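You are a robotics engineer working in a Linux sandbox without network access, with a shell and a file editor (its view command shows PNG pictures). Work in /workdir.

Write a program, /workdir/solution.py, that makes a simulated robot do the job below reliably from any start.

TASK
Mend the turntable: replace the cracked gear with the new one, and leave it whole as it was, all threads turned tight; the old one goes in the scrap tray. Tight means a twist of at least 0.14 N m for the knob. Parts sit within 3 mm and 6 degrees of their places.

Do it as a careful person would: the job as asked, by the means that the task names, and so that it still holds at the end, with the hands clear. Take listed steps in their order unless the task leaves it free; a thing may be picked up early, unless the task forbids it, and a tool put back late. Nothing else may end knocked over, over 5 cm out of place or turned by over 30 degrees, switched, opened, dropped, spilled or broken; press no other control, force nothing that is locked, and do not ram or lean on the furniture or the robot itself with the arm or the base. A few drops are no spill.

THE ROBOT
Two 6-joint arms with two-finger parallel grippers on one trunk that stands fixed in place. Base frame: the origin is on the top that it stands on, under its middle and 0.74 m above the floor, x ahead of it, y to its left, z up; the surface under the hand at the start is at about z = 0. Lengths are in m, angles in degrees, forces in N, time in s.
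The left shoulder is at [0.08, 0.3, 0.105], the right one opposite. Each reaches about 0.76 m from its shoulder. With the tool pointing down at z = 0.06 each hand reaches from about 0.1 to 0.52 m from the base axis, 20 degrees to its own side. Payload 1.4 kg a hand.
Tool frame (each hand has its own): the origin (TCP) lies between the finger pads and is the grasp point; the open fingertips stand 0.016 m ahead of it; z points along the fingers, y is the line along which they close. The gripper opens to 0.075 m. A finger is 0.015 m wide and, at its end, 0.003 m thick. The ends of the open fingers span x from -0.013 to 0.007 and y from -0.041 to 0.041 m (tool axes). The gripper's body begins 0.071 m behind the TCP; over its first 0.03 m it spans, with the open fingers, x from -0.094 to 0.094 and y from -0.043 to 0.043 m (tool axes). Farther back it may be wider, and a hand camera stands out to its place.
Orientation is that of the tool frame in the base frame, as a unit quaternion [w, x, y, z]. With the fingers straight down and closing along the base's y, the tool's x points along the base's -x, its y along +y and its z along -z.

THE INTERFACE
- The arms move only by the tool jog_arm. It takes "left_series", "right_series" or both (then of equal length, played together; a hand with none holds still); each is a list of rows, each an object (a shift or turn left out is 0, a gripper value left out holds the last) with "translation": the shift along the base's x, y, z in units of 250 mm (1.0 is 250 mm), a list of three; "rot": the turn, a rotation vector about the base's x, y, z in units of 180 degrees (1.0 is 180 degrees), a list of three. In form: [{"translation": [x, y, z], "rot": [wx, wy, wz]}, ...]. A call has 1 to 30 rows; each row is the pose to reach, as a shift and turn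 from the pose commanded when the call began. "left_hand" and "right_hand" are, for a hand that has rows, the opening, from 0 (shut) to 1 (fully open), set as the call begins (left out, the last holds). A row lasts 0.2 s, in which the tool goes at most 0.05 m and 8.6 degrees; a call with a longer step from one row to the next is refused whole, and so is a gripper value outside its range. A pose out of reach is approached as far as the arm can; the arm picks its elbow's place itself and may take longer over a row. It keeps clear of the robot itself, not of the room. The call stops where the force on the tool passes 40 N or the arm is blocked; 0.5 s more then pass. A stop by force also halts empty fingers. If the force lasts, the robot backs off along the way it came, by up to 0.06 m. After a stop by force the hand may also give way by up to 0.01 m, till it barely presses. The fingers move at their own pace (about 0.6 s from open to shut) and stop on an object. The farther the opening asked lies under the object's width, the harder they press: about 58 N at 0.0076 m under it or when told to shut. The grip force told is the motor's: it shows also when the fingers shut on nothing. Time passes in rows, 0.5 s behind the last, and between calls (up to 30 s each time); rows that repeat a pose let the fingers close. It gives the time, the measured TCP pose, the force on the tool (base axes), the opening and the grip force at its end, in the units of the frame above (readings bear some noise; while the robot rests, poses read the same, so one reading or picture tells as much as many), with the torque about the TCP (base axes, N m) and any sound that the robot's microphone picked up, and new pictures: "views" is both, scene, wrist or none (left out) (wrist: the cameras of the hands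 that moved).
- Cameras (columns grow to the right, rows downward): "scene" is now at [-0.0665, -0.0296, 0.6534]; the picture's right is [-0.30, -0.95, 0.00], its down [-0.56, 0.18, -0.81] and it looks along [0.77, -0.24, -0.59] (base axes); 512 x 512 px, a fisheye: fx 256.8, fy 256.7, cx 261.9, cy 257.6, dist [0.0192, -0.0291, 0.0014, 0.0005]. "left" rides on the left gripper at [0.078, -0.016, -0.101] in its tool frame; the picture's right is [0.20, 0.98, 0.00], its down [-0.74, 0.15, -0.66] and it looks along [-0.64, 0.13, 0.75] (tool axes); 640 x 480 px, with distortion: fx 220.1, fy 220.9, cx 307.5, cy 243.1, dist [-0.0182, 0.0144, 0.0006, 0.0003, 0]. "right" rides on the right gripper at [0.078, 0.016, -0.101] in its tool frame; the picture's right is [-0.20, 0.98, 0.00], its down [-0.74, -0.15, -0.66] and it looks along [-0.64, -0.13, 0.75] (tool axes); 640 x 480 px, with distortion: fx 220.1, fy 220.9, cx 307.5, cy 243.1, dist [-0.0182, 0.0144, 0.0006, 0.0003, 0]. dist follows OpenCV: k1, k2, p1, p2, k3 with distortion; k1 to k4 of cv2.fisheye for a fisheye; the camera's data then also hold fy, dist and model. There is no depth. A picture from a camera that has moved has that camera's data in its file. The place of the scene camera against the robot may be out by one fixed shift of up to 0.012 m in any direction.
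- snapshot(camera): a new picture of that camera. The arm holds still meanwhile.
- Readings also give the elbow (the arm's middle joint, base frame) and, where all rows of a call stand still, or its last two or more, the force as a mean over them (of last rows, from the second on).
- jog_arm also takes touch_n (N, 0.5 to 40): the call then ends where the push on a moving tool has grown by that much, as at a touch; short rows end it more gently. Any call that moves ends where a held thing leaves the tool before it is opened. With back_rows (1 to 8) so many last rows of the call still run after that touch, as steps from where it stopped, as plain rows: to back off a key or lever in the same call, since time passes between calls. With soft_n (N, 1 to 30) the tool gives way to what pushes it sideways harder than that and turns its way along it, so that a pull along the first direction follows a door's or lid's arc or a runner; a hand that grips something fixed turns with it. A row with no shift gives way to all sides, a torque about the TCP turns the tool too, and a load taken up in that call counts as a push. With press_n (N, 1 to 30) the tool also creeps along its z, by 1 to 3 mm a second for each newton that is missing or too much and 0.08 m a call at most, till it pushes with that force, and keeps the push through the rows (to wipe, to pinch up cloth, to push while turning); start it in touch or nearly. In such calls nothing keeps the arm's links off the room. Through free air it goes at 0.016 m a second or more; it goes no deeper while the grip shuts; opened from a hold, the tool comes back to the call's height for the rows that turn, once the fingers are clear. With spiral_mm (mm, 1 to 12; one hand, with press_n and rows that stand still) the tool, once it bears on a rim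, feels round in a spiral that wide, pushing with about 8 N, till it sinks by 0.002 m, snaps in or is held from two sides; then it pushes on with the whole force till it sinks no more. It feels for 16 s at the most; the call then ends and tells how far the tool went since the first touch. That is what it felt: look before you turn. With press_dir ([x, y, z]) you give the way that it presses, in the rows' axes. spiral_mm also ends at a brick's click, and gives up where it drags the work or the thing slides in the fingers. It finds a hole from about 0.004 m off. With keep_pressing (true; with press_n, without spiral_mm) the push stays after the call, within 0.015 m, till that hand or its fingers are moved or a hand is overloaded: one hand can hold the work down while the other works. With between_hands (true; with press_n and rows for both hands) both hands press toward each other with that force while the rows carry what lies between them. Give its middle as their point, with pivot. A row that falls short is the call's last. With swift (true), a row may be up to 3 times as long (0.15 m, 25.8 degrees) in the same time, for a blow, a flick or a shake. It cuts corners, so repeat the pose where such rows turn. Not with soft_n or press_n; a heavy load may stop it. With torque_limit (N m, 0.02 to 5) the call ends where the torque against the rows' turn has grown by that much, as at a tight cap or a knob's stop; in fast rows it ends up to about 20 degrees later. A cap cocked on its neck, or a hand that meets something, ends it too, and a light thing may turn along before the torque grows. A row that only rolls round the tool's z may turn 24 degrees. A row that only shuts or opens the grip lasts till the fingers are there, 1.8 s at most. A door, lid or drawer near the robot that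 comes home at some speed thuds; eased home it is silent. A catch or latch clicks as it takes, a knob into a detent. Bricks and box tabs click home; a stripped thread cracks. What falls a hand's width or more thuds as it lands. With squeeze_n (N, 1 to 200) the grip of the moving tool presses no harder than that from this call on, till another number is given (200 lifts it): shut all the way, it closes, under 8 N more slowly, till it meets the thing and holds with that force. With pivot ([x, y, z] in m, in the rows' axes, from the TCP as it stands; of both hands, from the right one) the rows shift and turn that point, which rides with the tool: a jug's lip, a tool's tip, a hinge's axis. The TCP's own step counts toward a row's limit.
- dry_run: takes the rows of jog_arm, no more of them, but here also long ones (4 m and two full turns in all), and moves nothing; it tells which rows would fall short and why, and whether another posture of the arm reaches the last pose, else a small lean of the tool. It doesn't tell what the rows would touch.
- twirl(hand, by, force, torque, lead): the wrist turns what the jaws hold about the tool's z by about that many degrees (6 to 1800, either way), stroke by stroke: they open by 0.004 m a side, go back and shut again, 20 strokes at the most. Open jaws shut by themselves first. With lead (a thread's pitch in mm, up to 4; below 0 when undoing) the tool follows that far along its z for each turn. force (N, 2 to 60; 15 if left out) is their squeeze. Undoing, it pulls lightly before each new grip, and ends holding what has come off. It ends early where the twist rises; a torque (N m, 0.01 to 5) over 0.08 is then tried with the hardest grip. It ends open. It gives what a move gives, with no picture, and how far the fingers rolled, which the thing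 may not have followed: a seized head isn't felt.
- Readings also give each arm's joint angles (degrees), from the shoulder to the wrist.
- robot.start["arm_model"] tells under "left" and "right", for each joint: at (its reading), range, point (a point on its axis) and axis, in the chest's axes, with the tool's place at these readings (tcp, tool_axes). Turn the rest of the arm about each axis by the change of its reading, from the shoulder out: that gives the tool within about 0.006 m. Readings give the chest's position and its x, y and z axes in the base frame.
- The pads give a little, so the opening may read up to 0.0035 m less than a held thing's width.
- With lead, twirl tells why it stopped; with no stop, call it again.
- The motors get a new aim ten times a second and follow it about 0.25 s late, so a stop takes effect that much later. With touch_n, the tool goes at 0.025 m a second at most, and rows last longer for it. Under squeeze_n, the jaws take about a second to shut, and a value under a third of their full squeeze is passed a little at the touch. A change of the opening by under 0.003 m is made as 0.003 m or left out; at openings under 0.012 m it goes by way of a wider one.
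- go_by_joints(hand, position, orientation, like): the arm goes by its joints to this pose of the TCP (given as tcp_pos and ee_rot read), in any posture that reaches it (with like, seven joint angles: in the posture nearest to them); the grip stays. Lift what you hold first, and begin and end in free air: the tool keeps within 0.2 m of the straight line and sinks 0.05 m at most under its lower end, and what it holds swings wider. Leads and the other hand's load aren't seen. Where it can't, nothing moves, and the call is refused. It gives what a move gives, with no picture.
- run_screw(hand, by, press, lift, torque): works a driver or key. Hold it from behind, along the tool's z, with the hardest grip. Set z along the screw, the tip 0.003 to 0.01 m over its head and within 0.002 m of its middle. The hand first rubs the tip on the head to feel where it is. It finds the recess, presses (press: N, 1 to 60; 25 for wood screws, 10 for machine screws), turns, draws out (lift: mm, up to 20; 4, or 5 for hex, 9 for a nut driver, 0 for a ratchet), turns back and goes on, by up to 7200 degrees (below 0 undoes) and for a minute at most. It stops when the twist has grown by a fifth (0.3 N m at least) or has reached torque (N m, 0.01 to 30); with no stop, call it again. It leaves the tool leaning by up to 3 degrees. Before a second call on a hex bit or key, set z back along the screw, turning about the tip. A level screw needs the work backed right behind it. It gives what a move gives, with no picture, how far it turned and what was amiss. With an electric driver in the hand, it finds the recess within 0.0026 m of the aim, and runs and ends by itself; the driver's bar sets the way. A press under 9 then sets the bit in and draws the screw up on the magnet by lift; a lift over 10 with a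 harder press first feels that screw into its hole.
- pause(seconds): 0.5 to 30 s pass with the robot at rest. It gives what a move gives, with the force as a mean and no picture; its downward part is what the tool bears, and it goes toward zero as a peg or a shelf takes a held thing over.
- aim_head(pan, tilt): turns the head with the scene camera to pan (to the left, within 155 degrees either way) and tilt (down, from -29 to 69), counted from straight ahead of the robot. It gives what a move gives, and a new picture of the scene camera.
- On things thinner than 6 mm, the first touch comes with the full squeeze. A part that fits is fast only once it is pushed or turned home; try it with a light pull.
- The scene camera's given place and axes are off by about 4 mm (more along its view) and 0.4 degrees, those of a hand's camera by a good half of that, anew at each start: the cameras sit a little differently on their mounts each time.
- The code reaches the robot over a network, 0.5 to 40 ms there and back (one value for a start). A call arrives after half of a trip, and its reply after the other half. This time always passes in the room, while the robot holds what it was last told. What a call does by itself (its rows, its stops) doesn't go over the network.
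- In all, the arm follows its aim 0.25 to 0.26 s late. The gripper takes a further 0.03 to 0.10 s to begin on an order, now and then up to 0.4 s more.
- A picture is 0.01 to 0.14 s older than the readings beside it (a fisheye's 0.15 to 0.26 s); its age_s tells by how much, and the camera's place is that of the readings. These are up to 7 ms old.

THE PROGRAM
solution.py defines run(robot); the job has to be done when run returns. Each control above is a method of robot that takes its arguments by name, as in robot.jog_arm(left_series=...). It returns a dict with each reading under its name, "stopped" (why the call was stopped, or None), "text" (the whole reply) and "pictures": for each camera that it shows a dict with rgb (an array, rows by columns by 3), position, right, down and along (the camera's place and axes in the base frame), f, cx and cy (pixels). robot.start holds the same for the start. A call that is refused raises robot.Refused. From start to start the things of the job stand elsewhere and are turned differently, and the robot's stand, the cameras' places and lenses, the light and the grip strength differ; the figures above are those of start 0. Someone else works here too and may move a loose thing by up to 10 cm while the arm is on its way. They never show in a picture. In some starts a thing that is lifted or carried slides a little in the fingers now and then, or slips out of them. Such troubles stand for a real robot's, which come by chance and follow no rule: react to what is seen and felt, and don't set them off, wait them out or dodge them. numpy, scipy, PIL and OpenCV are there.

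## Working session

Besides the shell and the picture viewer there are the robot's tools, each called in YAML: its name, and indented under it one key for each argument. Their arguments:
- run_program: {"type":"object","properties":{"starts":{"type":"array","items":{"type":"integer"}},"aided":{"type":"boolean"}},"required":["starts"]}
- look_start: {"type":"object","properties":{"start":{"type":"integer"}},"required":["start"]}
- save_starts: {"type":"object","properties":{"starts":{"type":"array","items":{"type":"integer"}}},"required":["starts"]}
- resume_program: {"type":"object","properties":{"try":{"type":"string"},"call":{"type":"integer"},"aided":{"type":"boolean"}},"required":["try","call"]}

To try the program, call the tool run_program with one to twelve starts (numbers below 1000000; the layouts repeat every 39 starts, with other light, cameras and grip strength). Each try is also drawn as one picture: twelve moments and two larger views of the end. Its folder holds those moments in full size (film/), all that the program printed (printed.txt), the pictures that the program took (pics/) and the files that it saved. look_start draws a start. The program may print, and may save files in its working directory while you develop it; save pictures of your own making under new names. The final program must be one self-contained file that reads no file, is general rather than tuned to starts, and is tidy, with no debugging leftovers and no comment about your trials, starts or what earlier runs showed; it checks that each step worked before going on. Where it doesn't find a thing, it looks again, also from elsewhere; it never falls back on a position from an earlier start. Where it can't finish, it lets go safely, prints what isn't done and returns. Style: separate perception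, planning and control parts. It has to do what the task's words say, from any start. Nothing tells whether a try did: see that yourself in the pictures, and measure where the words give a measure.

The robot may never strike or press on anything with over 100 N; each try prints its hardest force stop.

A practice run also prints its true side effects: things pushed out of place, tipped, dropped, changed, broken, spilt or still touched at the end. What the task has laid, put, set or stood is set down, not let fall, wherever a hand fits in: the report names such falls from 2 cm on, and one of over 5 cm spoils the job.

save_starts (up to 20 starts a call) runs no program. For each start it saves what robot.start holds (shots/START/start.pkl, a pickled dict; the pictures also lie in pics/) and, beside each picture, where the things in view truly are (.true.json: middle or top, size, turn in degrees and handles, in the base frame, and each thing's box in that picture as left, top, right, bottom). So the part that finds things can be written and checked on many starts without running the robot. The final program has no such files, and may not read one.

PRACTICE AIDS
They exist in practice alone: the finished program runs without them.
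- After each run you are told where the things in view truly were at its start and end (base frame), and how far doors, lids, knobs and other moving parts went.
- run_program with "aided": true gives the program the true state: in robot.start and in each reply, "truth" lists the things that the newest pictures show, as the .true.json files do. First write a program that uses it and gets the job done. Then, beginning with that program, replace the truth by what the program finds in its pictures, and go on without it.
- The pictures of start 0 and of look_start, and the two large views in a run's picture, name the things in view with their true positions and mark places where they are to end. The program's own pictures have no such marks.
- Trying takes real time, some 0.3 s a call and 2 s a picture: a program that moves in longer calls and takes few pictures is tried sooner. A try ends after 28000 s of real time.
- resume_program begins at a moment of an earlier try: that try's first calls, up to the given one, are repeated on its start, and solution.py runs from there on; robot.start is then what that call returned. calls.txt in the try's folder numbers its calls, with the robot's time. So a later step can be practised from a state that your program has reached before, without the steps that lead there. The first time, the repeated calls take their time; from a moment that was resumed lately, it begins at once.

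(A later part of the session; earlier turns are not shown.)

run_program:
  starts: [1,13,32,12,38,17,23,31]
  aided: true

```text
start 1: the program ran to its end; ended at 563 s after 2372 calls; force stops 1, the hardest at 40 N; side effects: grip finger red tipped; grip finger red was pushed out of place; picture: runs/066_start1/film.png
truly, at the start (base frame, m): new gear middle [0.146, -0.233, 0.01], turned -109.0 degrees; marker platter middle [0.277, -0.1, 0.077], turned -90.0 degrees; knob middle [0.277, -0.1, 0.098], turned -90.0 degrees; scrap tray top [0.368, -0.288, 0.004], turned -109.0 degrees; scrap tray middle [0.368, -0.288, 0.014], turned -109.0 degrees; leaflet middle [0.566, -0.125, 0.133], turned -95.0 degrees; rubber pad middle [0.367, -0.535, 0.012], turned -75.0 degrees; toothed rack middle [0.282, -0.576, 0.017], turned -85.0 degrees; pinion middle [0.217, -0.54, 0.009], turned 0.0 degrees; gripper finger middle [0.377, -0.615, 0.043], turned -100.0 degrees; servo middle [0.215, -0.62, 0.025], turned -78.0 degrees
truly, at the end (base frame, m): idler wheel middle [0.277, -0.136, 0.047], turned -90.0 degrees; new gear middle [0.088, -0.246, 0.01], turned -98.0 degrees; marker platter middle [0.277, -0.1, 0.077], turned -94.0 degrees; knob middle [0.277, -0.1, 0.098], turned -90.0 degrees; scrap tray top [0.368, -0.288, 0.004], turned -109.0 degrees; scrap tray middle [0.368, -0.288, 0.014], turned -109.0 degrees; rubber pad middle [0.367, -0.535, 0.012], turned -75.0 degrees; pinion middle [0.217, -0.54, 0.009], turned 0.0 degrees; toothed rack middle [0.282, -0.576, 0.017], turned -85.0 degrees; leaflet middle [0.566, -0.125, 0.133], turned -95.0 degrees; gripper finger middle [0.392, -0.565, 0.008], turned 85.0 degrees; servo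 middle [0.215, -0.62, 0.025], turned -78.0 degrees
Trouble at 'inject': the arm was stopped on its way.
Trouble at 'inject': the arm was stopped on its way.
Trouble at 'inject': the new gear was not found at rest within reach.
Trouble at 'inject': the new gear was not found at rest within reach.
Trouble at 'inject': the new gear was not found at rest within reach.
Trouble at 'inject': the new gear was not found at rest within reach.
Not done: inject, pick again.

start 13: the program ran to its end; ended at 264 s after 600 calls; force stops 0; side effects: none; picture: runs/066_start13/film.png
truly, at the start (base frame, m): new gear middle [0.16, 0.218, 0.01], turned -36.0 degrees; marker platter middle [0.277, 0.4, 0.077], turned -90.0 degrees; knob middle [0.277, 0.4, 0.098], turned -90.0 degrees; scrap tray top [0.328, 0.188, 0.004], turned -78.0 degrees; slotted cover middle [0.392, -0.28, 0.004], turned -88.0 degrees; leaflet middle [0.596, -0.28, 0.133], turned -90.0 degrees; gripper finger middle [0.377, -0.115, 0.043], turned -100.0 degrees; toothed rack middle [0.302, -0.484, 0.017], turned 95.0 degrees; servo middle [0.215, -0.12, 0.025], turned -78.0 degrees; rubber pad middle [0.367, -0.035, 0.012], turned -75.0 degrees; toothed rack middle [0.282, -0.076, 0.017], turned -85.0 degrees; pinion middle [0.217, -0.04, 0.009], turned 0.0 degrees; leaflet middle [0.541, 0.465, 0.133], turned -95.0 degrees; scrap tray middle [0.328, 0.188, 0.014], turned -78.0 degrees
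truly, at the end (base frame, m): new gear middle [0.101, 0.289, 0.01], turned -25.0 degrees; marker platter middle [0.277, 0.4, 0.077], turned -90.0 degrees; knob middle [0.277, 0.4, 0.098], turned -90.0 degrees; scrap tray top [0.328, 0.188, 0.004], turned -78.0 degrees; slotted cover middle [0.392, -0.28, 0.004], turned -88.0 degrees; scrap tray middle [0.328, 0.188, 0.014], turned -78.0 degrees; leaflet middle [0.596, -0.28, 0.133], turned -90.0 degrees; gripper finger middle [0.377, -0.115, 0.043], turned -100.0 degrees; toothed rack middle [0.302, -0.484, 0.017], turned 95.0 degrees; servo middle [0.215, -0.12, 0.025], turned -78.0 degrees; rubber pad middle [0.367, -0.035, 0.012], turned -75.0 degrees; toothed rack middle [0.282, -0.076, 0.017], turned -85.0 degrees; leaflet middle [0.541, 0.465, 0.133], turned -95.0 degrees; pinion middle [0.217, -0.04, 0.009], turned 0.0 degrees
INJECTED az -19 reach 0.048 [0.101, 0.289, 0.01]
Trouble at 'pick again': the new gear was not found at rest within reach.
Trouble at 'pick again': the new gear was not found at rest within reach.
Trouble at 'pick again': the new gear was not found at rest within reach.
Trouble at 'pick again': the new gear was not found at rest within reach.
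Trouble at 'pick again': the new gear was not found at rest within reach.
Trouble at 'pick again': the new gear was not found at rest within reach.
Not done: pick again.

start 32: the program ran to its end; ended at 203 s after 153 calls; force stops 0; side effects: none; picture: runs/066_start32/film.png
truly, at the start (base frame, m): new gear middle [0.141, 0.238, 0.01], turned 2.0 degrees; marker platter middle [0.277, 0.4, 0.077], turned -90.0 degrees; knob middle [0.277, 0.4, 0.098], turned -90.0 degrees; scrap tray top [0.329, 0.214, 0.004], turned -88.0 degrees; slotted cover middle [0.392, -0.28, 0.004], turned -88.0 degrees; leaflet middle [0.596, -0.28, 0.133], turned -90.0 degrees; gripper finger middle [0.377, -0.115, 0.043], turned -100.0 degrees; toothed rack middle [0.302, -0.484, 0.017], turned 95.0 degrees; servo middle [0.215, -0.12, 0.025], turned -78.0 degrees; rubber pad middle [0.367, -0.035, 0.012], turned -75.0 degrees; toothed rack middle [0.282, -0.076, 0.017], turned -85.0 degrees; leaflet middle [0.484, 0.512, 0.133], turned -90.0 degrees; pinion middle [0.217, -0.04, 0.009], turned 0.0 degrees; scrap tray middle [0.329, 0.214, 0.014], turned -88.0 degrees
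truly, at the end (base frame, m): new gear middle [0.119, 0.319, 0.01], turned -56.0 degrees; marker platter middle [0.277, 0.4, 0.077], turned -70.0 degrees; scrap tray top [0.329, 0.214, 0.004], turned -88.0 degrees; slotted cover middle [0.392, -0.28, 0.004], turned -88.0 degrees; scrap tray middle [0.329, 0.214, 0.014], turned -88.0 degrees; leaflet middle [0.596, -0.28, 0.133], turned -90.0 degrees; gripper finger middle [0.377, -0.115, 0.043], turned -100.0 degrees; toothed rack middle [0.302, -0.484, 0.017], turned 95.0 degrees; servo middle [0.215, -0.12, 0.025], turned -78.0 degrees; rubber pad middle [0.367, -0.035, 0.012], turned -75.0 degrees; toothed rack middle [0.282, -0.076, 0.017], turned -85.0 degrees; pinion middle [0.217, -0.04, 0.009], turned 0.0 degrees; leaflet middle [0.484, 0.512, 0.133], turned -90.0 degrees
INJECTED az 16 reach 0.046 [0.111, 0.318, 0.01]
Trouble at 'pick again': the new gear was not found at rest within reach.
Trouble at 'pick again': the new gear was not found at rest within reach.
Trouble at 'pick again': the new gear was not found at rest within reach.
Trouble at 'pick again': the new gear was not found at rest within reach.
Trouble at 'pick again': the new gear was not found at rest within reach.
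Trouble at 'pick again': the new gear was not found at rest within reach.
Not done: pick again.

start 12: the program ran to its end; ended at 232 s after 542 calls; force stops 0; side effects: none; picture: runs/066_start12/film.png
truly, at the start (base frame, m): new gear middle [0.127, -0.187, 0.01], turned 117.0 degrees; marker platter middle [0.277, -0.1, 0.077], turned -90.0 degrees; knob middle [0.277, -0.1, 0.098], turned -90.0 degrees; scrap tray top [0.308, -0.297, 0.004], turned -98.0 degrees; scrap tray middle [0.308, -0.297, 0.014], turned -98.0 degrees; leaflet middle [0.54, -0.207, 0.133], turned -82.0 degrees; rubber pad middle [0.367, -0.535, 0.012], turned -75.0 degrees; toothed rack middle [0.282, -0.576, 0.017], turned -85.0 degrees; pinion middle [0.217, -0.54, 0.009], turned 0.0 degrees; gripper finger middle [0.377, -0.615, 0.043], turned -100.0 degrees; servo middle [0.215, -0.62, 0.025], turned -78.0 degrees
truly, at the end (base frame, m): idler wheel middle [0.277, -0.136, 0.047], turned -90.0 degrees; new gear middle [0.092, -0.266, 0.01], turned 89.0 degrees; marker platter middle [0.277, -0.1, 0.077], turned -90.0 degrees; knob middle [0.277, -0.1, 0.098], turned -90.0 degrees; scrap tray top [0.308, -0.297, 0.004], turned -98.0 degrees; scrap tray middle [0.308, -0.297, 0.014], turned -98.0 degrees; leaflet middle [0.54, -0.207, 0.133], turned -82.0 degrees; rubber pad middle [0.367, -0.535, 0.012], turned -75.0 degrees; pinion middle [0.217, -0.54, 0.009], turned 0.0 degrees; toothed rack middle [0.282, -0.576, 0.017], turned -85.0 degrees; gripper finger middle [0.377, -0.615, 0.043], turned -100.0 degrees; servo middle [0.215, -0.62, 0.025], turned -78.0 degrees
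INJECTED az 45 reach 0.048 [0.092, -0.266, 0.01]
Trouble at 'pick again': the hand was stopped as it came down.
Trouble at 'pick again': the arm was stopped on its way.
Trouble at 'pick again': the new gear was not found at rest within reach.
Trouble at 'pick again': the new gear was not found at rest within reach.
Trouble at 'pick again': the new gear was not found at rest within reach.
Trouble at 'pick again': the new gear was not found at rest within reach.
Not done: pick again.

start 38: the program ran to its end; ended at 214 s after 151 calls; force stops 0; side effects: none; picture: runs/066_start38/film.png
truly, at the start (base frame, m): new gear middle [0.182, -0.219, 0.01], turned 130.0 degrees; marker platter middle [0.277, -0.1, 0.077], turned -90.0 degrees; knob middle [0.277, -0.1, 0.098], turned -90.0 degrees; scrap tray top [0.33, -0.279, 0.004], turned -67.0 degrees; scrap tray middle [0.33, -0.279, 0.014], turned -67.0 degrees; leaflet middle [0.57, -0.165, 0.133], turned -99.0 degrees; rubber pad middle [0.367, -0.535, 0.012], turned -75.0 degrees; toothed rack middle [0.282, -0.576, 0.017], turned -85.0 degrees; pinion middle [0.217, -0.54, 0.009], turned 0.0 degrees; gripper finger middle [0.377, -0.615, 0.043], turned -100.0 degrees; servo middle [0.215, -0.62, 0.025], turned -78.0 degrees
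truly, at the end (base frame, m): idler wheel middle [0.277, -0.136, 0.047], turned -90.0 degrees; new gear middle [0.244, -0.37, 0.01], turned 66.0 degrees; marker platter middle [0.277, -0.1, 0.077], turned -82.0 degrees; knob middle [0.277, -0.1, 0.098], turned -89.0 degrees; scrap tray top [0.33, -0.279, 0.004], turned -67.0 degrees; scrap tray middle [0.33, -0.279, 0.014], turned -67.0 degrees; rubber pad middle [0.367, -0.535, 0.012], turned -75.0 degrees; leaflet middle [0.57, -0.165, 0.133], turned -99.0 degrees; pinion middle [0.217, -0.54, 0.009], turned 0.0 degrees; toothed rack middle [0.282, -0.576, 0.017], turned -85.0 degrees; gripper finger middle [0.377, -0.615, 0.043], turned -100.0 degrees; servo middle [0.215, -0.62, 0.025], turned -78.0 degrees
INJECTED az 29 reach 0.053 [0.113, -0.272, 0.01]
Trouble at 'pick again': the arm was stopped on its way.
PICKED [0.181, -0.278, 0.051]
The turntable is mended.

start 17: the program ran to its end; ended at 351 s after 1021 calls; force stops 1, the hardest at 57 N; side effects: none; picture: runs/066_start17/film.png
truly, at the start (base frame, m): new gear middle [0.163, -0.2, 0.01], turned 88.0 degrees; marker platter middle [0.277, -0.15, 0.077], turned -90.0 degrees; knob middle [0.277, -0.15, 0.098], turned -90.0 degrees; scrap tray top [0.315, -0.393, 0.004], turned -127.0 degrees; scrap tray middle [0.315, -0.393, 0.014], turned -127.0 degrees; leaflet middle [0.547, -0.056, 0.133], turned -83.0 degrees; rubber pad middle [0.367, -0.585, 0.012], turned -75.0 degrees; toothed rack middle [0.282, -0.626, 0.017], turned -85.0 degrees; pinion middle [0.217, -0.59, 0.009], turned 0.0 degrees; gripper finger middle [0.377, -0.665, 0.043], turned -100.0 degrees; servo middle [0.215, -0.67, 0.025], turned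 -78.0 degrees
truly, at the end (base frame, m): new gear middle [0.107, -0.289, 0.01], turned 78.0 degrees; marker platter middle [0.277, -0.15, 0.077], turned -90.0 degrees; knob middle [0.277, -0.15, 0.098], turned -90.0 degrees; scrap tray top [0.315, -0.393, 0.004], turned -127.0 degrees; scrap tray middle [0.315, -0.393, 0.014], turned -127.0 degrees; rubber pad middle [0.367, -0.585, 0.012], turned -75.0 degrees; pinion middle [0.217, -0.59, 0.009], turned 0.0 degrees; toothed rack middle [0.282, -0.626, 0.017], turned -85.0 degrees; leaflet middle [0.547, -0.056, 0.133], turned -83.0 degrees; gripper finger middle [0.377, -0.665, 0.043], turned -100.0 degrees; servo middle [0.215, -0.67, 0.025], turned -78.0 degrees
Trouble at 'inject': the arm was stopped on its way.
INJECTED az 8 reach 0.059 [0.107, -0.289, 0.01]
Trouble at 'pick again': the new gear was not found at rest within reach.
Trouble at 'pick again': the new gear was not found at rest within reach.
Trouble at 'pick again': the new gear was not found at rest within reach.
Trouble at 'pick again': the new gear was not found at rest within reach.
Trouble at 'pick again': the new gear was not found at rest within reach.
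Trouble at 'pick again': the new gear was not found at rest within reach.
Not done: pick again.

start 23: the program ran to its end; ended at 466 s after 674 calls; force stops 0; side effects: none; picture: runs/066_start23/film.png
truly, at the start (base frame, m): new gear middle [0.16, -0.189, 0.01], turned -113.0 degrees; marker platter middle [0.277, -0.1, 0.077], turned -90.0 degrees; knob middle [0.277, -0.1, 0.098], turned -90.0 degrees; scrap tray top [0.243, -0.378, 0.004], turned 86.0 degrees; scrap tray middle [0.243, -0.378, 0.014], turned 86.0 degrees; rubber pad middle [0.367, -0.535, 0.012], turned -75.0 degrees; toothed rack middle [0.282, -0.576, 0.017], turned -85.0 degrees; leaflet middle [0.545, -0.004, 0.133], turned -88.0 degrees; pinion middle [0.217, -0.54, 0.009], turned 0.0 degrees; gripper finger middle [0.377, -0.615, 0.043], turned -100.0 degrees; servo middle [0.215, -0.62, 0.025], turned -78.0 degrees
truly, at the end (base frame, m): idler wheel middle [0.277, -0.136, 0.047], turned -90.0 degrees; marker platter middle [0.277, -0.1, 0.077], turned -90.0 degrees; knob middle [0.277, -0.1, 0.098], turned -90.0 degrees; scrap tray top [0.243, -0.378, 0.004], turned 86.0 degrees; scrap tray middle [0.243, -0.378, 0.014], turned 86.0 degrees; rubber pad middle [0.367, -0.535, 0.012], turned -75.0 degrees; pinion middle [0.217, -0.54, 0.009], turned 0.0 degrees; toothed rack middle [0.282, -0.576, 0.017], turned -85.0 degrees; leaflet middle [0.545, -0.004, 0.133], turned -88.0 degrees; gripper finger middle [0.377, -0.615, 0.043], turned -100.0 degrees; servo middle [0.215, -0.62, 0.025], turned -78.0 degrees
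INJECTED az -8 reach 0.051 [0.103, -0.305, 0.01]
Trouble at 'pick again': the new gear was not found at rest within reach.
Trouble at 'pick again': the new gear was not found at rest within reach.
Trouble at 'pick again': the new gear was not found at rest within reach.
Trouble at 'pick again': the new gear was not found at rest within reach.
Trouble at 'pick again': the new gear was not found at rest within reach.
Trouble at 'pick again': the new gear was not found at rest within reach.
Not done: pick again.

start 31: the program ran to its end; ended at 322 s after 1663 calls; force stops 0; side effects: none; picture: runs/066_start31/film.png
truly, at the start (base frame, m): new gear middle [0.149, -0.197, 0.01], turned -117.0 degrees; marker platter middle [0.196, -0.087, 0.077], turned -45.0 degrees; knob middle [0.196, -0.087, 0.098], turned -45.0 degrees; scrap tray top [0.264, -0.304, 0.004], turned 88.0 degrees; scrap tray middle [0.264, -0.304, 0.014], turned 88.0 degrees; leaflet middle [0.357, 0.035, 0.133], turned -44.0 degrees; pinion middle [0.465, -0.441, 0.009], turned 45.0 degrees; rubber pad middle [0.567, -0.331, 0.012], turned -30.0 degrees; toothed rack middle [0.536, -0.42, 0.017], turned -40.0 degrees; servo middle [0.52, -0.499, 0.025], turned -33.0 degrees; gripper finger middle [0.631, -0.38, 0.043], turned -55.0 degrees; slotted cover middle [0.758, -0.486, 0.004], turned -43.0 degrees
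truly, at the end (base frame, m): idler wheel middle [0.221, -0.112, 0.047], turned -45.0 degrees; new gear middle [0.092, -0.265, 0.01], turned 91.0 degrees; marker platter middle [0.196, -0.087, 0.077], turned -45.0 degrees; knob middle [0.196, -0.087, 0.098], turned -45.0 degrees; scrap tray top [0.264, -0.304, 0.004], turned 88.0 degrees; scrap tray middle [0.264, -0.304, 0.014], turned 88.0 degrees; leaflet middle [0.357, 0.035, 0.133], turned -44.0 degrees; toothed rack middle [0.536, -0.42, 0.017], turned -40.0 degrees; rubber pad middle [0.567, -0.331, 0.012], turned -30.0 degrees; gripper finger middle [0.631, -0.38, 0.043], turned -55.0 degrees
INJECTED az 48 reach 0.047 [0.092, -0.265, 0.01]
Trouble at 'pick again': the hand was stopped as it came down.
Trouble at 'pick again': the arm was stopped on its way.
Trouble at 'pick again': the new gear was not found at rest within reach.
Trouble at 'pick again': the new gear was not found at rest within reach.
Trouble at 'pick again': the new gear was not found at rest within reach.
Trouble at 'pick again': the new gear was not found at rest within reach.
Not done: pick again.
```

```bash
cd /workdir && for s in 1 17; do echo "=== $s"; grep -v "would fall short\|every row is in" runs/066_start$s/dev.txt | grep -n -B7 -A3 -i "force on the tool passed\|stopped in row.*force\|blocked\|SETBACK" | head -46 | cut -c1-270; done
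```

```text
=== 1
40-  #78 54.8s series=6 [136.1 -218.9 31.7 | -46.9 2.4 -28.1] F [1.2, 0.3, 7.0] Mz 0.08 w 0.0 42.4
41-  #79 55.7s series=2 [136.2 -218.8 31.8 | -46.9 2.4 -28.1] F [-2.1, -1.8, 3.7] Mz 0.06 w 0.0 42.9
42-  #80 57.4s series=6 [139.2 -218.1 32.2 | -47.2 2.3 -27.2] F [0.8, -0.5, 1.5] Mz 0.05 w 0.0 42.5
43-  #81 58.6s series=6 touch_n=9 [132.4 -219.1 32.4 | -47.5 3.5 -28.8] F [-0.4, -0.4, -2.0] Mz 0.05 w 0.0 42.3 stopped in row 3: TOUCH; aim on line
44-  #82 60.9s series=13 press_n=6 press_dir=[0, 0, -1] [105.7 -238.3 31.3 | -48.9 4.4 -28.8] F [7.0, 4.3, 15.0] Mz -0.03 w 0.0 42.6 right hand out of reach, approached as far as the arm can: row 9 (row 9: the arm would meet the robot's body; short by 0.001 m and 0.0 de
45-  #83 61.9s series=9 [106.1 -238.1 31.7 | -48.8 4.3 -28.4] F [2.6, 1.2, 2.6] Mz -0.1 w 0.0 42.6 right hand out of reach, approached as far as the arm can: row 2 (row 2: the arm would meet the robot's body; short by 0.004 m and 0.0 degrees)
46-  #84 62.6s series=4 touch_n=25 [106.1 -238.1 31.7 | -48.8 4.3 -28.4] F [2.1, 2.7, 2.5] Mz -0.06 w 0.0 42.8 right hand out of reach, approached as far as the arm can: row 1 (row 1: the arm would meet the robot's body; short by 0.006 m and 0.0 degrees)
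47:>> SETBACK 84 the arm was stopped on its way
48:  #85 63.5s series=1 hand=0.6 [115.1 -235.1 30.9 | -48.6 3.2 -25.9] F [0.1, 0.1, 1.2] Mz 0.01 w 19.5 0.0 stops so far: 1, the hardest at 40 N stopped in row 1: the force on the tool passed its limit at 40 N (the readings are from after the stop) (hand on the robot's 
49-  #86 64.7s series=3 touch_n=25 [115.5 -233.0 36.1 | -48.5 3.7 -26.5] F [-2.0, -3.9, -1.4] Mz 0.09 w 19.5 0.0 stops so far: 1, the hardest at 40 N
50-  #87 65.5s series=3 [115.8 -233.1 37.8 | -48.5 3.7 -26.6] F [-0.3, -1.9, -2.0] Mz 0.03 w 19.5 0.0 right hand out of reach, approached as far as the arm can: row 1 (row 1: the arm would meet the robot's body; short by 0.017 m and 1.0 degrees) stops so far: 1, the har
51->> STEP inject 87 66s
52->> CHECKPOINT 87 1
53-  #88 66.4s series=1 hand=0.56 [122.9 -228.2 34.2 | -49.1 3.2 -24.8] F [2.4, 0.6, -2.7] Mz 0.07 w 42.1 0.1 stops so far: 1, the hardest at 40 N
54:  #138 73.6s series=6 [125.3 -227.5 51.7 | -47.2 2.8 -20.5] F [0.4, -0.9, 1.4] Mz 0.1 w 42.5 0.0 stops so far: 2, the hardest at 40 N stopped in row 3: the arm was blocked (arm near the robot's body); the commanded pose is now the measured one
55:>> SETBACK 138 the arm was stopped on its way
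56-  #139 74.5s series=1 hand=0.78 [130.1 -225.7 49.2 | -47.6 2.1 -19.4] F [3.0, 0.8, 0.8] Mz 0.03 w 58.5 0.0 stops so far: 2, the hardest at 40 N
57-  #140 75.7s series=3 [131.9 -225.6 67.8 | -47.8 2.1 -19.2] F [0.5, -0.6, -2.4] Mz 0.09 w 58.5 0.1 stops so far: 2, the hardest at 40 N
58->> STEP inject 140 76s
--
70-  #946 178.1s series=11 [243.5 -165.7 137.0 | 36.8 3.4 1.8] F [-0.7, -1.9, -1.4] Mz 0.06 w 37.8 0.0 stops so far: 2, the hardest at 40 N
71-  #950 180.1s series=6 [133.6 -84.5 137.6 | 71.6 3.3 1.8] F [-1.4, -5.5, -2.8] Mz 0.03 w 37.8 0.1 stops so far: 2, the hardest at 40 N
72-  #953 180.9s series=1 hand=0.507 [133.6 -84.4 137.6 | 71.6 3.2 1.8] F [-1.7, -4.2, -3.1] Mz 0.11 w 37.8 0.1 stops so far: 2, the hardest at 40 N
73-  #955 186.3s series=14 [379.9 130.9 59.2 | 53.5 -26.4 1.5] F [-7.2, -8.5, -2.3] Mz -0.01 w 37.8 0.0 stops so far: 2, the hardest at 40 N
74-> measure new gear False [396.0 146.0 0.0 | 0.0 0.0 0.0] ([0.088, -0.246, 0.01], -98.0, 0)
75-  #958 198.2s series=30 [153.8 -514.2 105.0 | -66.5 1.1 0.6] F [0.7, 0.4, -2.3] Mz -0.07 w 37.8 0.0 stops so far: 2, the hardest at 40 N
76-  #959 199.1s series=2 [141.5 -515.0 135.8 | -69.2 2.4 0.7] F [-2.1, 4.6, -2.4] Mz -0.05 w 37.8 0.0 stops so far: 2, the hardest at 40 N
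77:>> SETBACK 961 the new gear was not found at rest within reach
78-  #962 200.2s series=1 hand=0.717 [141.1 -514.3 136.0 | -69.2 2.7 0.8] F [0.1, -0.3, 0.2] Mz -0.07 w 53.8 0.0 stops so far: 2, the hardest at 40 N
79-  #963 201.2s series=2 [141.8 -514.8 145.0 | -69.1 2.4 0.6] F [-2.0, 2.1, -3.9] Mz 0.01 w 53.8 0.1 stops so far: 2, the hardest at 40 N
80->> STEP inject 963 201s
--
95-  #1420 298.8s series=11 [244.3 -166.1 136.6 | 37.0 3.8 1.7] F [-2.7, -1.3, -1.9] Mz 0.07 w 74.9 0.0 stops so far: 2, the hardest at 40 N
96-  #1424 300.8s series=6 [134.9 -86.2 136.3 | 71.7 3.4 1.9] F [-1.4, -4.0, -2.4] Mz 0.02 w 74.9 0.0 stops so far: 2, the hardest at 40 N
97-  #1427 302.0s series=1 hand=0.507 [134.6 -85.8 136.2 | 71.7 3.4 1.8] F [0.8, -1.3, 0.9] Mz 0.06 w 37.8 0.0 stops so far: 2, the hardest at 40 N
98-  #1429 307.3s series=14 [381.7 126.6 62.0 | 53.0 -26.2 1.6] F [-6.9, -8.4, -2.3] Mz -0.02 w 37.8 0.0 stops so far: 2, the hardest at 40 N
99-> measure new gear False [398.0 142.0 0.0 | 0.0 0.0 0.0] ([0.088, -0.246, 0.01], -98.0, 0)
100-  #1432 318.1s series=30 [153.0 -512.7 105.5 | -66.5 1.1 0.6] F [0.1, -1.1, -2.1] Mz -0.06 w 37.8 0.1 stops so far: 2, the hardest at 40 N
101-  #1433 319.1s series=2 [141.7 -513.4 134.3 | -69.1 2.5 0.9] F [-0.9, 5.1, -2.4] Mz -0.07 w 37.8 0.1 stops so far: 2, the hardest at 40 N
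102:>> SETBACK 1435 the new gear was not found at rest within reach
103-  #1436 320.2s series=1 hand=0.717 [141.3 -513.0 134.2 | -68.9 2.7 0.9] F [-0.1, 3.7, -1.4] Mz -0.09 w 53.8 0.1 stops so far: 2, the hardest at 40 N
104-  #1437 321.2s series=2 [142.0 -512.4 142.1 | -68.8 2.6 0.7] F [-0.2, 0.5, -2.4] Mz -0.03 w 53.8 0.0 stops so far: 2, the hardest at 40 N
105->> STEP inject 1437 321s
--
120-  #1886 418.0s series=11 [246.5 -166.8 137.0 | 37.0 3.6 1.8] F [-3.1, -2.5, -2.2] Mz 0.05 w 74.9 0.1 stops so far: 2, the hardest at 40 N
121-  #1890 420.0s series=6 [135.0 -83.8 137.8 | 71.8 3.3 1.9] F [-0.8, -4.7, -3.5] Mz 0.08 w 74.9 0.0 stops so far: 2, the hardest at 40 N
=== 17
18-  #24 27.1s series=11 [164.8 -214.7 70.0 | 99.3 2.5 3.7] F [2.4, 2.6, 1.5] Mz -0.06 w 37.9 0.1
19-> measure new gear True [177.9 -200.5 2.4 | 4.4 0.4 0.1] ([0.163, -0.2, 0.01], 88.0, 0)
20-  #26 28.5s series=3 [165.7 -212.8 46.4 | 99.2 2.2 3.4] F [-0.9, 0.7, 1.8] Mz -0.02 w 37.9 0.1
21-> measure new gear False [177.9 -200.5 2.4 | 4.4 0.4 0.1] ([0.171, -0.246, 0.01], 88.0, 0)
22-> measure new gear True [186.5 -247.0 0.0 | 4.1 -0.3 0.6] ([0.172, -0.248, 0.01], 88.0, 0)
23-  #29 30.2s series=3 [166.8 -212.8 74.5 | 99.4 2.0 3.1] F [-0.4, 0.4, -2.2] Mz -0.04 w 37.9 0.0
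24-  #30 30.9s series=1 hand=0.507 [166.5 -213.1 74.6 | 99.4 2.1 3.2] F [0.3, -0.4, -3.3] Mz -0.04 w 37.9 0.0
25:  #32 35.2s series=20 [192.4 -268.4 77.6 | 30.3 2.9 -6.0] F [2.1, -0.5, 3.0] Mz -0.02 w 37.9 0.1 stops so far: 1, the hardest at 57 N stopped in row 15: the force on the tool passed its limit at 57 N (the readings are from after the stop); the commanded pose is now t
26:>> SETBACK 32 the arm was stopped on its way
27-  #33 36.2s series=1 hand=0.719 [192.1 -267.2 78.5 | 29.8 3.2 -5.4] F [-2.8, -0.6, -1.8] Mz 0.07 w 54.0 0.0 stops so far: 1, the hardest at 57 N
28-  #34 37.2s series=2 [192.1 -265.6 88.9 | 29.4 3.4 -4.9] F [-3.3, -0.4, -2.7] Mz 0.06 w 54.0 0.2 stops so far: 1, the hardest at 57 N
29->> STEP inject 34 37s
--
71-  #397 135.1s series=1 hand=1.0 [169.9 -244.6 66.0 | 103.1 0.3 3.9] F [2.6, 1.5, 2.0] Mz -0.04 w 74.6 0.1 stops so far: 1, the hardest at 57 N
72-  #783 185.5s series=15 [286.6 -299.7 138.3 | 1.1 2.6 1.2] F [-4.7, 0.3, -2.2] Mz 0.09 w 74.6 0.0 stops so far: 1, the hardest at 57 N
73-  #786 186.6s series=1 hand=0.507 [286.4 -298.9 138.8 | 0.9 3.2 1.1] F [-1.6, -0.9, -0.4] Mz 0.01 w 37.7 0.0 stops so far: 1, the hardest at 57 N
74-  #796 192.5s series=6 [245.6 -428.9 138.9 | -35.3 3.7 0.7] F [-3.0, 3.1, -2.4] Mz -0.03 w 37.7 0.1 stops so far: 1, the hardest at 57 N
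75-  #800 195.6s series=11 [243.6 -167.8 140.0 | 35.4 3.6 1.6] F [0.4, 0.3, -1.3] Mz 0.02 w 37.7 0.0 stops so far: 1, the hardest at 57 N
76-  #804 197.7s series=6 [132.6 -86.9 141.0 | 70.2 3.7 1.5] F [-1.2, -5.1, -2.7] Mz 0.05 w 37.7 0.2 stops so far: 1, the hardest at 57 N
77-  #808 202.7s series=20 [139.3 -511.0 141.2 | -70.4 3.9 0.8] F [-0.5, 2.0, -1.8] Mz -0.06 w 37.7 0.1 stops so far: 1, the hardest at 57 N
78:>> SETBACK 810 the new gear was not found at rest within reach
79-  #811 203.9s series=1 hand=0.716 [139.2 -511.7 141.6 | -70.3 3.9 0.8] F [-0.7, 2.8, -0.6] Mz -0.06 w 53.6 0.2 stops so far: 1, the hardest at 57 N
80-  #812 204.9s series=2 [139.6 -512.7 151.6 | -70.4 3.6 0.5] F [-1.7, 3.3, -3.0] Mz -0.03 w 53.6 0.1 stops so far: 1, the hardest at 57 N
81->> STEP pick again 812 205s
--
83-  #813 205.8s series=1 hand=0.507 [139.4 -513.0 152.0 | -70.5 3.9 0.6] F [-0.9, 2.1, -0.6] Mz -0.03 w 37.7 0.0 stops so far: 1, the hardest at 57 N
84-  #825 214.3s series=11 [284.8 -296.9 140.2 | 0.3 4.4 1.3] F [0.7, 0.0, 0.8] Mz 0.08 w 37.7 0.1 stops so far: 1, the hardest at 57 N
85-  #829 216.4s series=6 [246.0 -428.0 141.3 | -35.5 4.1 0.7] F [-3.1, 2.2, -2.6] Mz -0.08 w 37.7 0.1 stops so far: 1, the hardest at 57 N
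86-  #833 219.6s series=11 [241.4 -168.9 141.2 | 35.4 4.0 1.5] F [-3.8, -2.8, -2.4] Mz 0.05 w 37.7 0.0 stops so far: 1, the hardest at 57 N
87-  #837 221.8s series=6 [134.7 -88.3 140.5 | 70.3 4.1 1.3] F [-2.3, -4.0, -2.5] Mz 0.01 w 37.7 0.0 stops so far: 1, the hardest at 57 N
88-  #840 222.7s series=1 hand=0.507 [134.8 -88.2 140.5 | 70.3 4.1 1.3] F [-0.7, -4.2, -2.1] Mz 0.07 w 37.7 0.0 stops so far: 1, the hardest at 57 N
89-  #848 231.4s series=20 [140.3 -508.9 140.8 | -70.6 4.0 0.4] F [-1.5, 3.9, -1.8] Mz -0.07 w 37.7 0.1 stops so far: 1, the hardest at 57 N
90:>> SETBACK 850 the new gear was not found at rest within reach
91-  #851 232.5s series=1 hand=0.716 [140.1 -510.5 140.6 | -70.9 4.0 0.4] F [-0.8, 5.6, -2.7] Mz -0.03 w 53.6 0.1 stops so far: 1, the hardest at 57 N
92-  #852 233.6s series=2 [141.1 -511.1 150.4 | -70.7 3.7 0.5] F [-1.2, 5.4, -3.1] Mz 0.03 w 53.6 0.0 stops so far: 1, the hardest at 57 N
93->> STEP pick again 852 234s
--
95-  #853 234.5s series=1 hand=0.507 [140.7 -510.5 149.9 | -70.8 3.8 0.2] F [-0.9, 2.3, -2.6] Mz 0.01 w 37.7 0.1 stops so far: 1, the hardest at 57 N
96-  #865 242.5s series=11 [285.3 -296.4 141.2 | 0.0 4.0 1.3] F [1.2, -0.4, -0.6] Mz 0.04 w 37.7 0.1 stops so far: 1, the hardest at 57 N
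97-  #869 244.6s series=6 [247.6 -426.1 140.8 | -35.8 4.1 0.6] F [-1.3, 1.8, -1.8] Mz -0.04 w 37.7 0.1 stops so far: 1, the hardest at 57 N
98-  #873 247.8s series=11 [241.4 -169.3 141.3 | 35.4 3.8 1.4] F [-2.5, -2.1, -2.2] Mz 0.04 w 37.7 0.0 stops so far: 1, the hardest at 57 N
99-  #877 249.9s series=6 [135.0 -85.8 141.1 | 70.2 3.9 1.2] F [-0.5, -3.7, -2.1] Mz 0.05 w 37.7 0.0 stops so far: 1, the hardest at 57 N
100-  #880 250.8s series=1 hand=0.507 [134.9 -85.8 141.1 | 70.0 3.9 1.2] F [-1.2, -3.0, -1.4] Mz 0.06 w 37.7 0.1 stops so far: 1, the hardest at 57 N
101-  #888 259.4s series=20 [139.9 -511.4 140.9 | -70.8 4.0 0.3] F [-2.1, 4.8, -2.0] Mz -0.06 w 37.7 0.0 stops so far: 1, the hardest at 57 N
102:>> SETBACK 890 the new gear was not found at rest within reach
103-  #891 260.6s series=1 hand=0.716 [139.9 -511.4 140.9 | -70.8 4.0 0.3] F [-0.4, 2.3, -0.7] Mz -0.07 w 53.6 0.1 stops so far: 1, the hardest at 57 N
```

View /workdir/runs/066_start1/film.png

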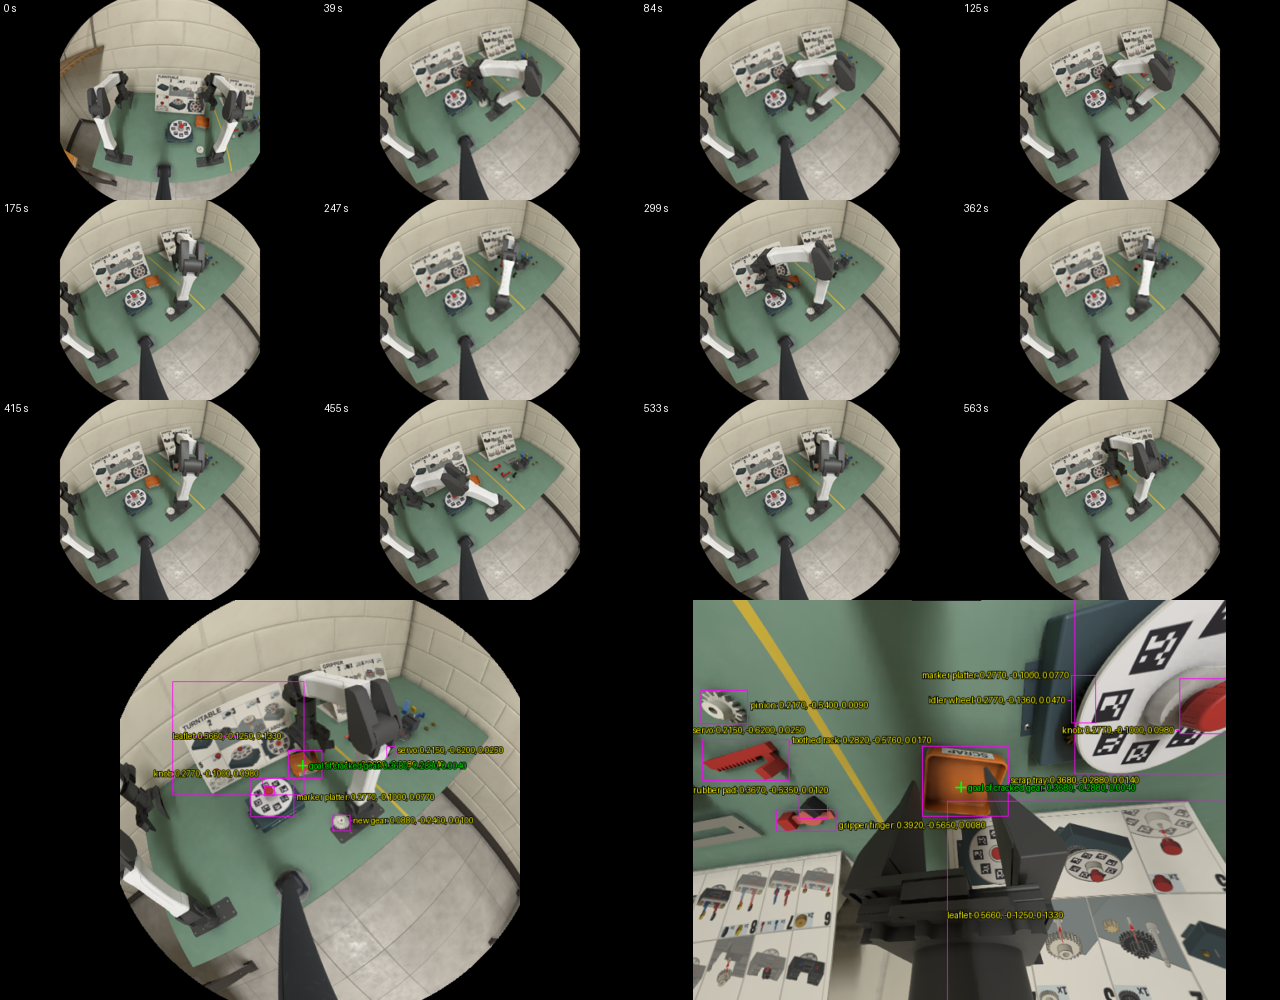

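```bash
cd /workdir && ls && ls bak && diff -r src bak/src10 | head -120
```

```text
__pycache__
bak
pics
resume.txt
runs
shots
solution.py
src
start0
tools
view
final_a.py
final_b.py
final_c.py
src1
src10
src2
src3
src4
src5
src6
src7
src8
src9
diff -r src/55_plan.py bak/src10/55_plan.py
90,96d89
<     def draws(self, gear):
<         """Stances with the shut fingertips on the outer edge of a gear, the hand slanting away from the arm's foot."""
<         edge = level(gear.pose.p, self.azimuth(gear.pose.p)) @ Pose([0.02, 0, GEAR.face])
<         tips = [edge @ Pose(R=turn([0, slant, 0])) @ fingers_down((0, 0, 0), roll)
<                 for slant, roll in product((30, 35, 25), (-90, 90))]
<         return self.rank([(0, pose @ Pose(-UP * FINGERTIP)) for pose in tips], hand_outline(0), gear)
< 
diff -r src/70_handler.py bak/src10/70_handler.py
128,141d127
<     def draw_out(self, gear):
<         """Slide a gear that lies too near the arm's foot to be gripped out into the open, under the fingertips."""
<         hand, expected = self.hand, gear.pose
<         hand.set_fingers(0)
<         stance = self.go_over(self.planner.draws(gear), 0.03)
<         if stance and self.measure(gear, 0.12) and gap(gear.pose.p, expected.p) < 0.02:
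<             stance = stance.shifted(at_height(gear.pose.p - expected.p, 0))
<             hand.glide([stance.shifted(UP * 0.02)], pace=0.012)
<             hand.settle(stance.shifted(UP * 0.005), 0.002)
<             if hand.lower(stance.p[2] - 0.012):
<                 hand.nudge(direction(self.planner.azimuth(gear.pose.p)) * 0.09, press_n=6, press_dir=[0, 0, -1])
<             self.rise()
<             gear.fallen = not self.measure(gear, 0.08)
< 
146,147d131
<             if part.kind is GEAR and gap(part.pose.p, self.work.foot) < 0.07:
<                 self.draw_out(part)
```

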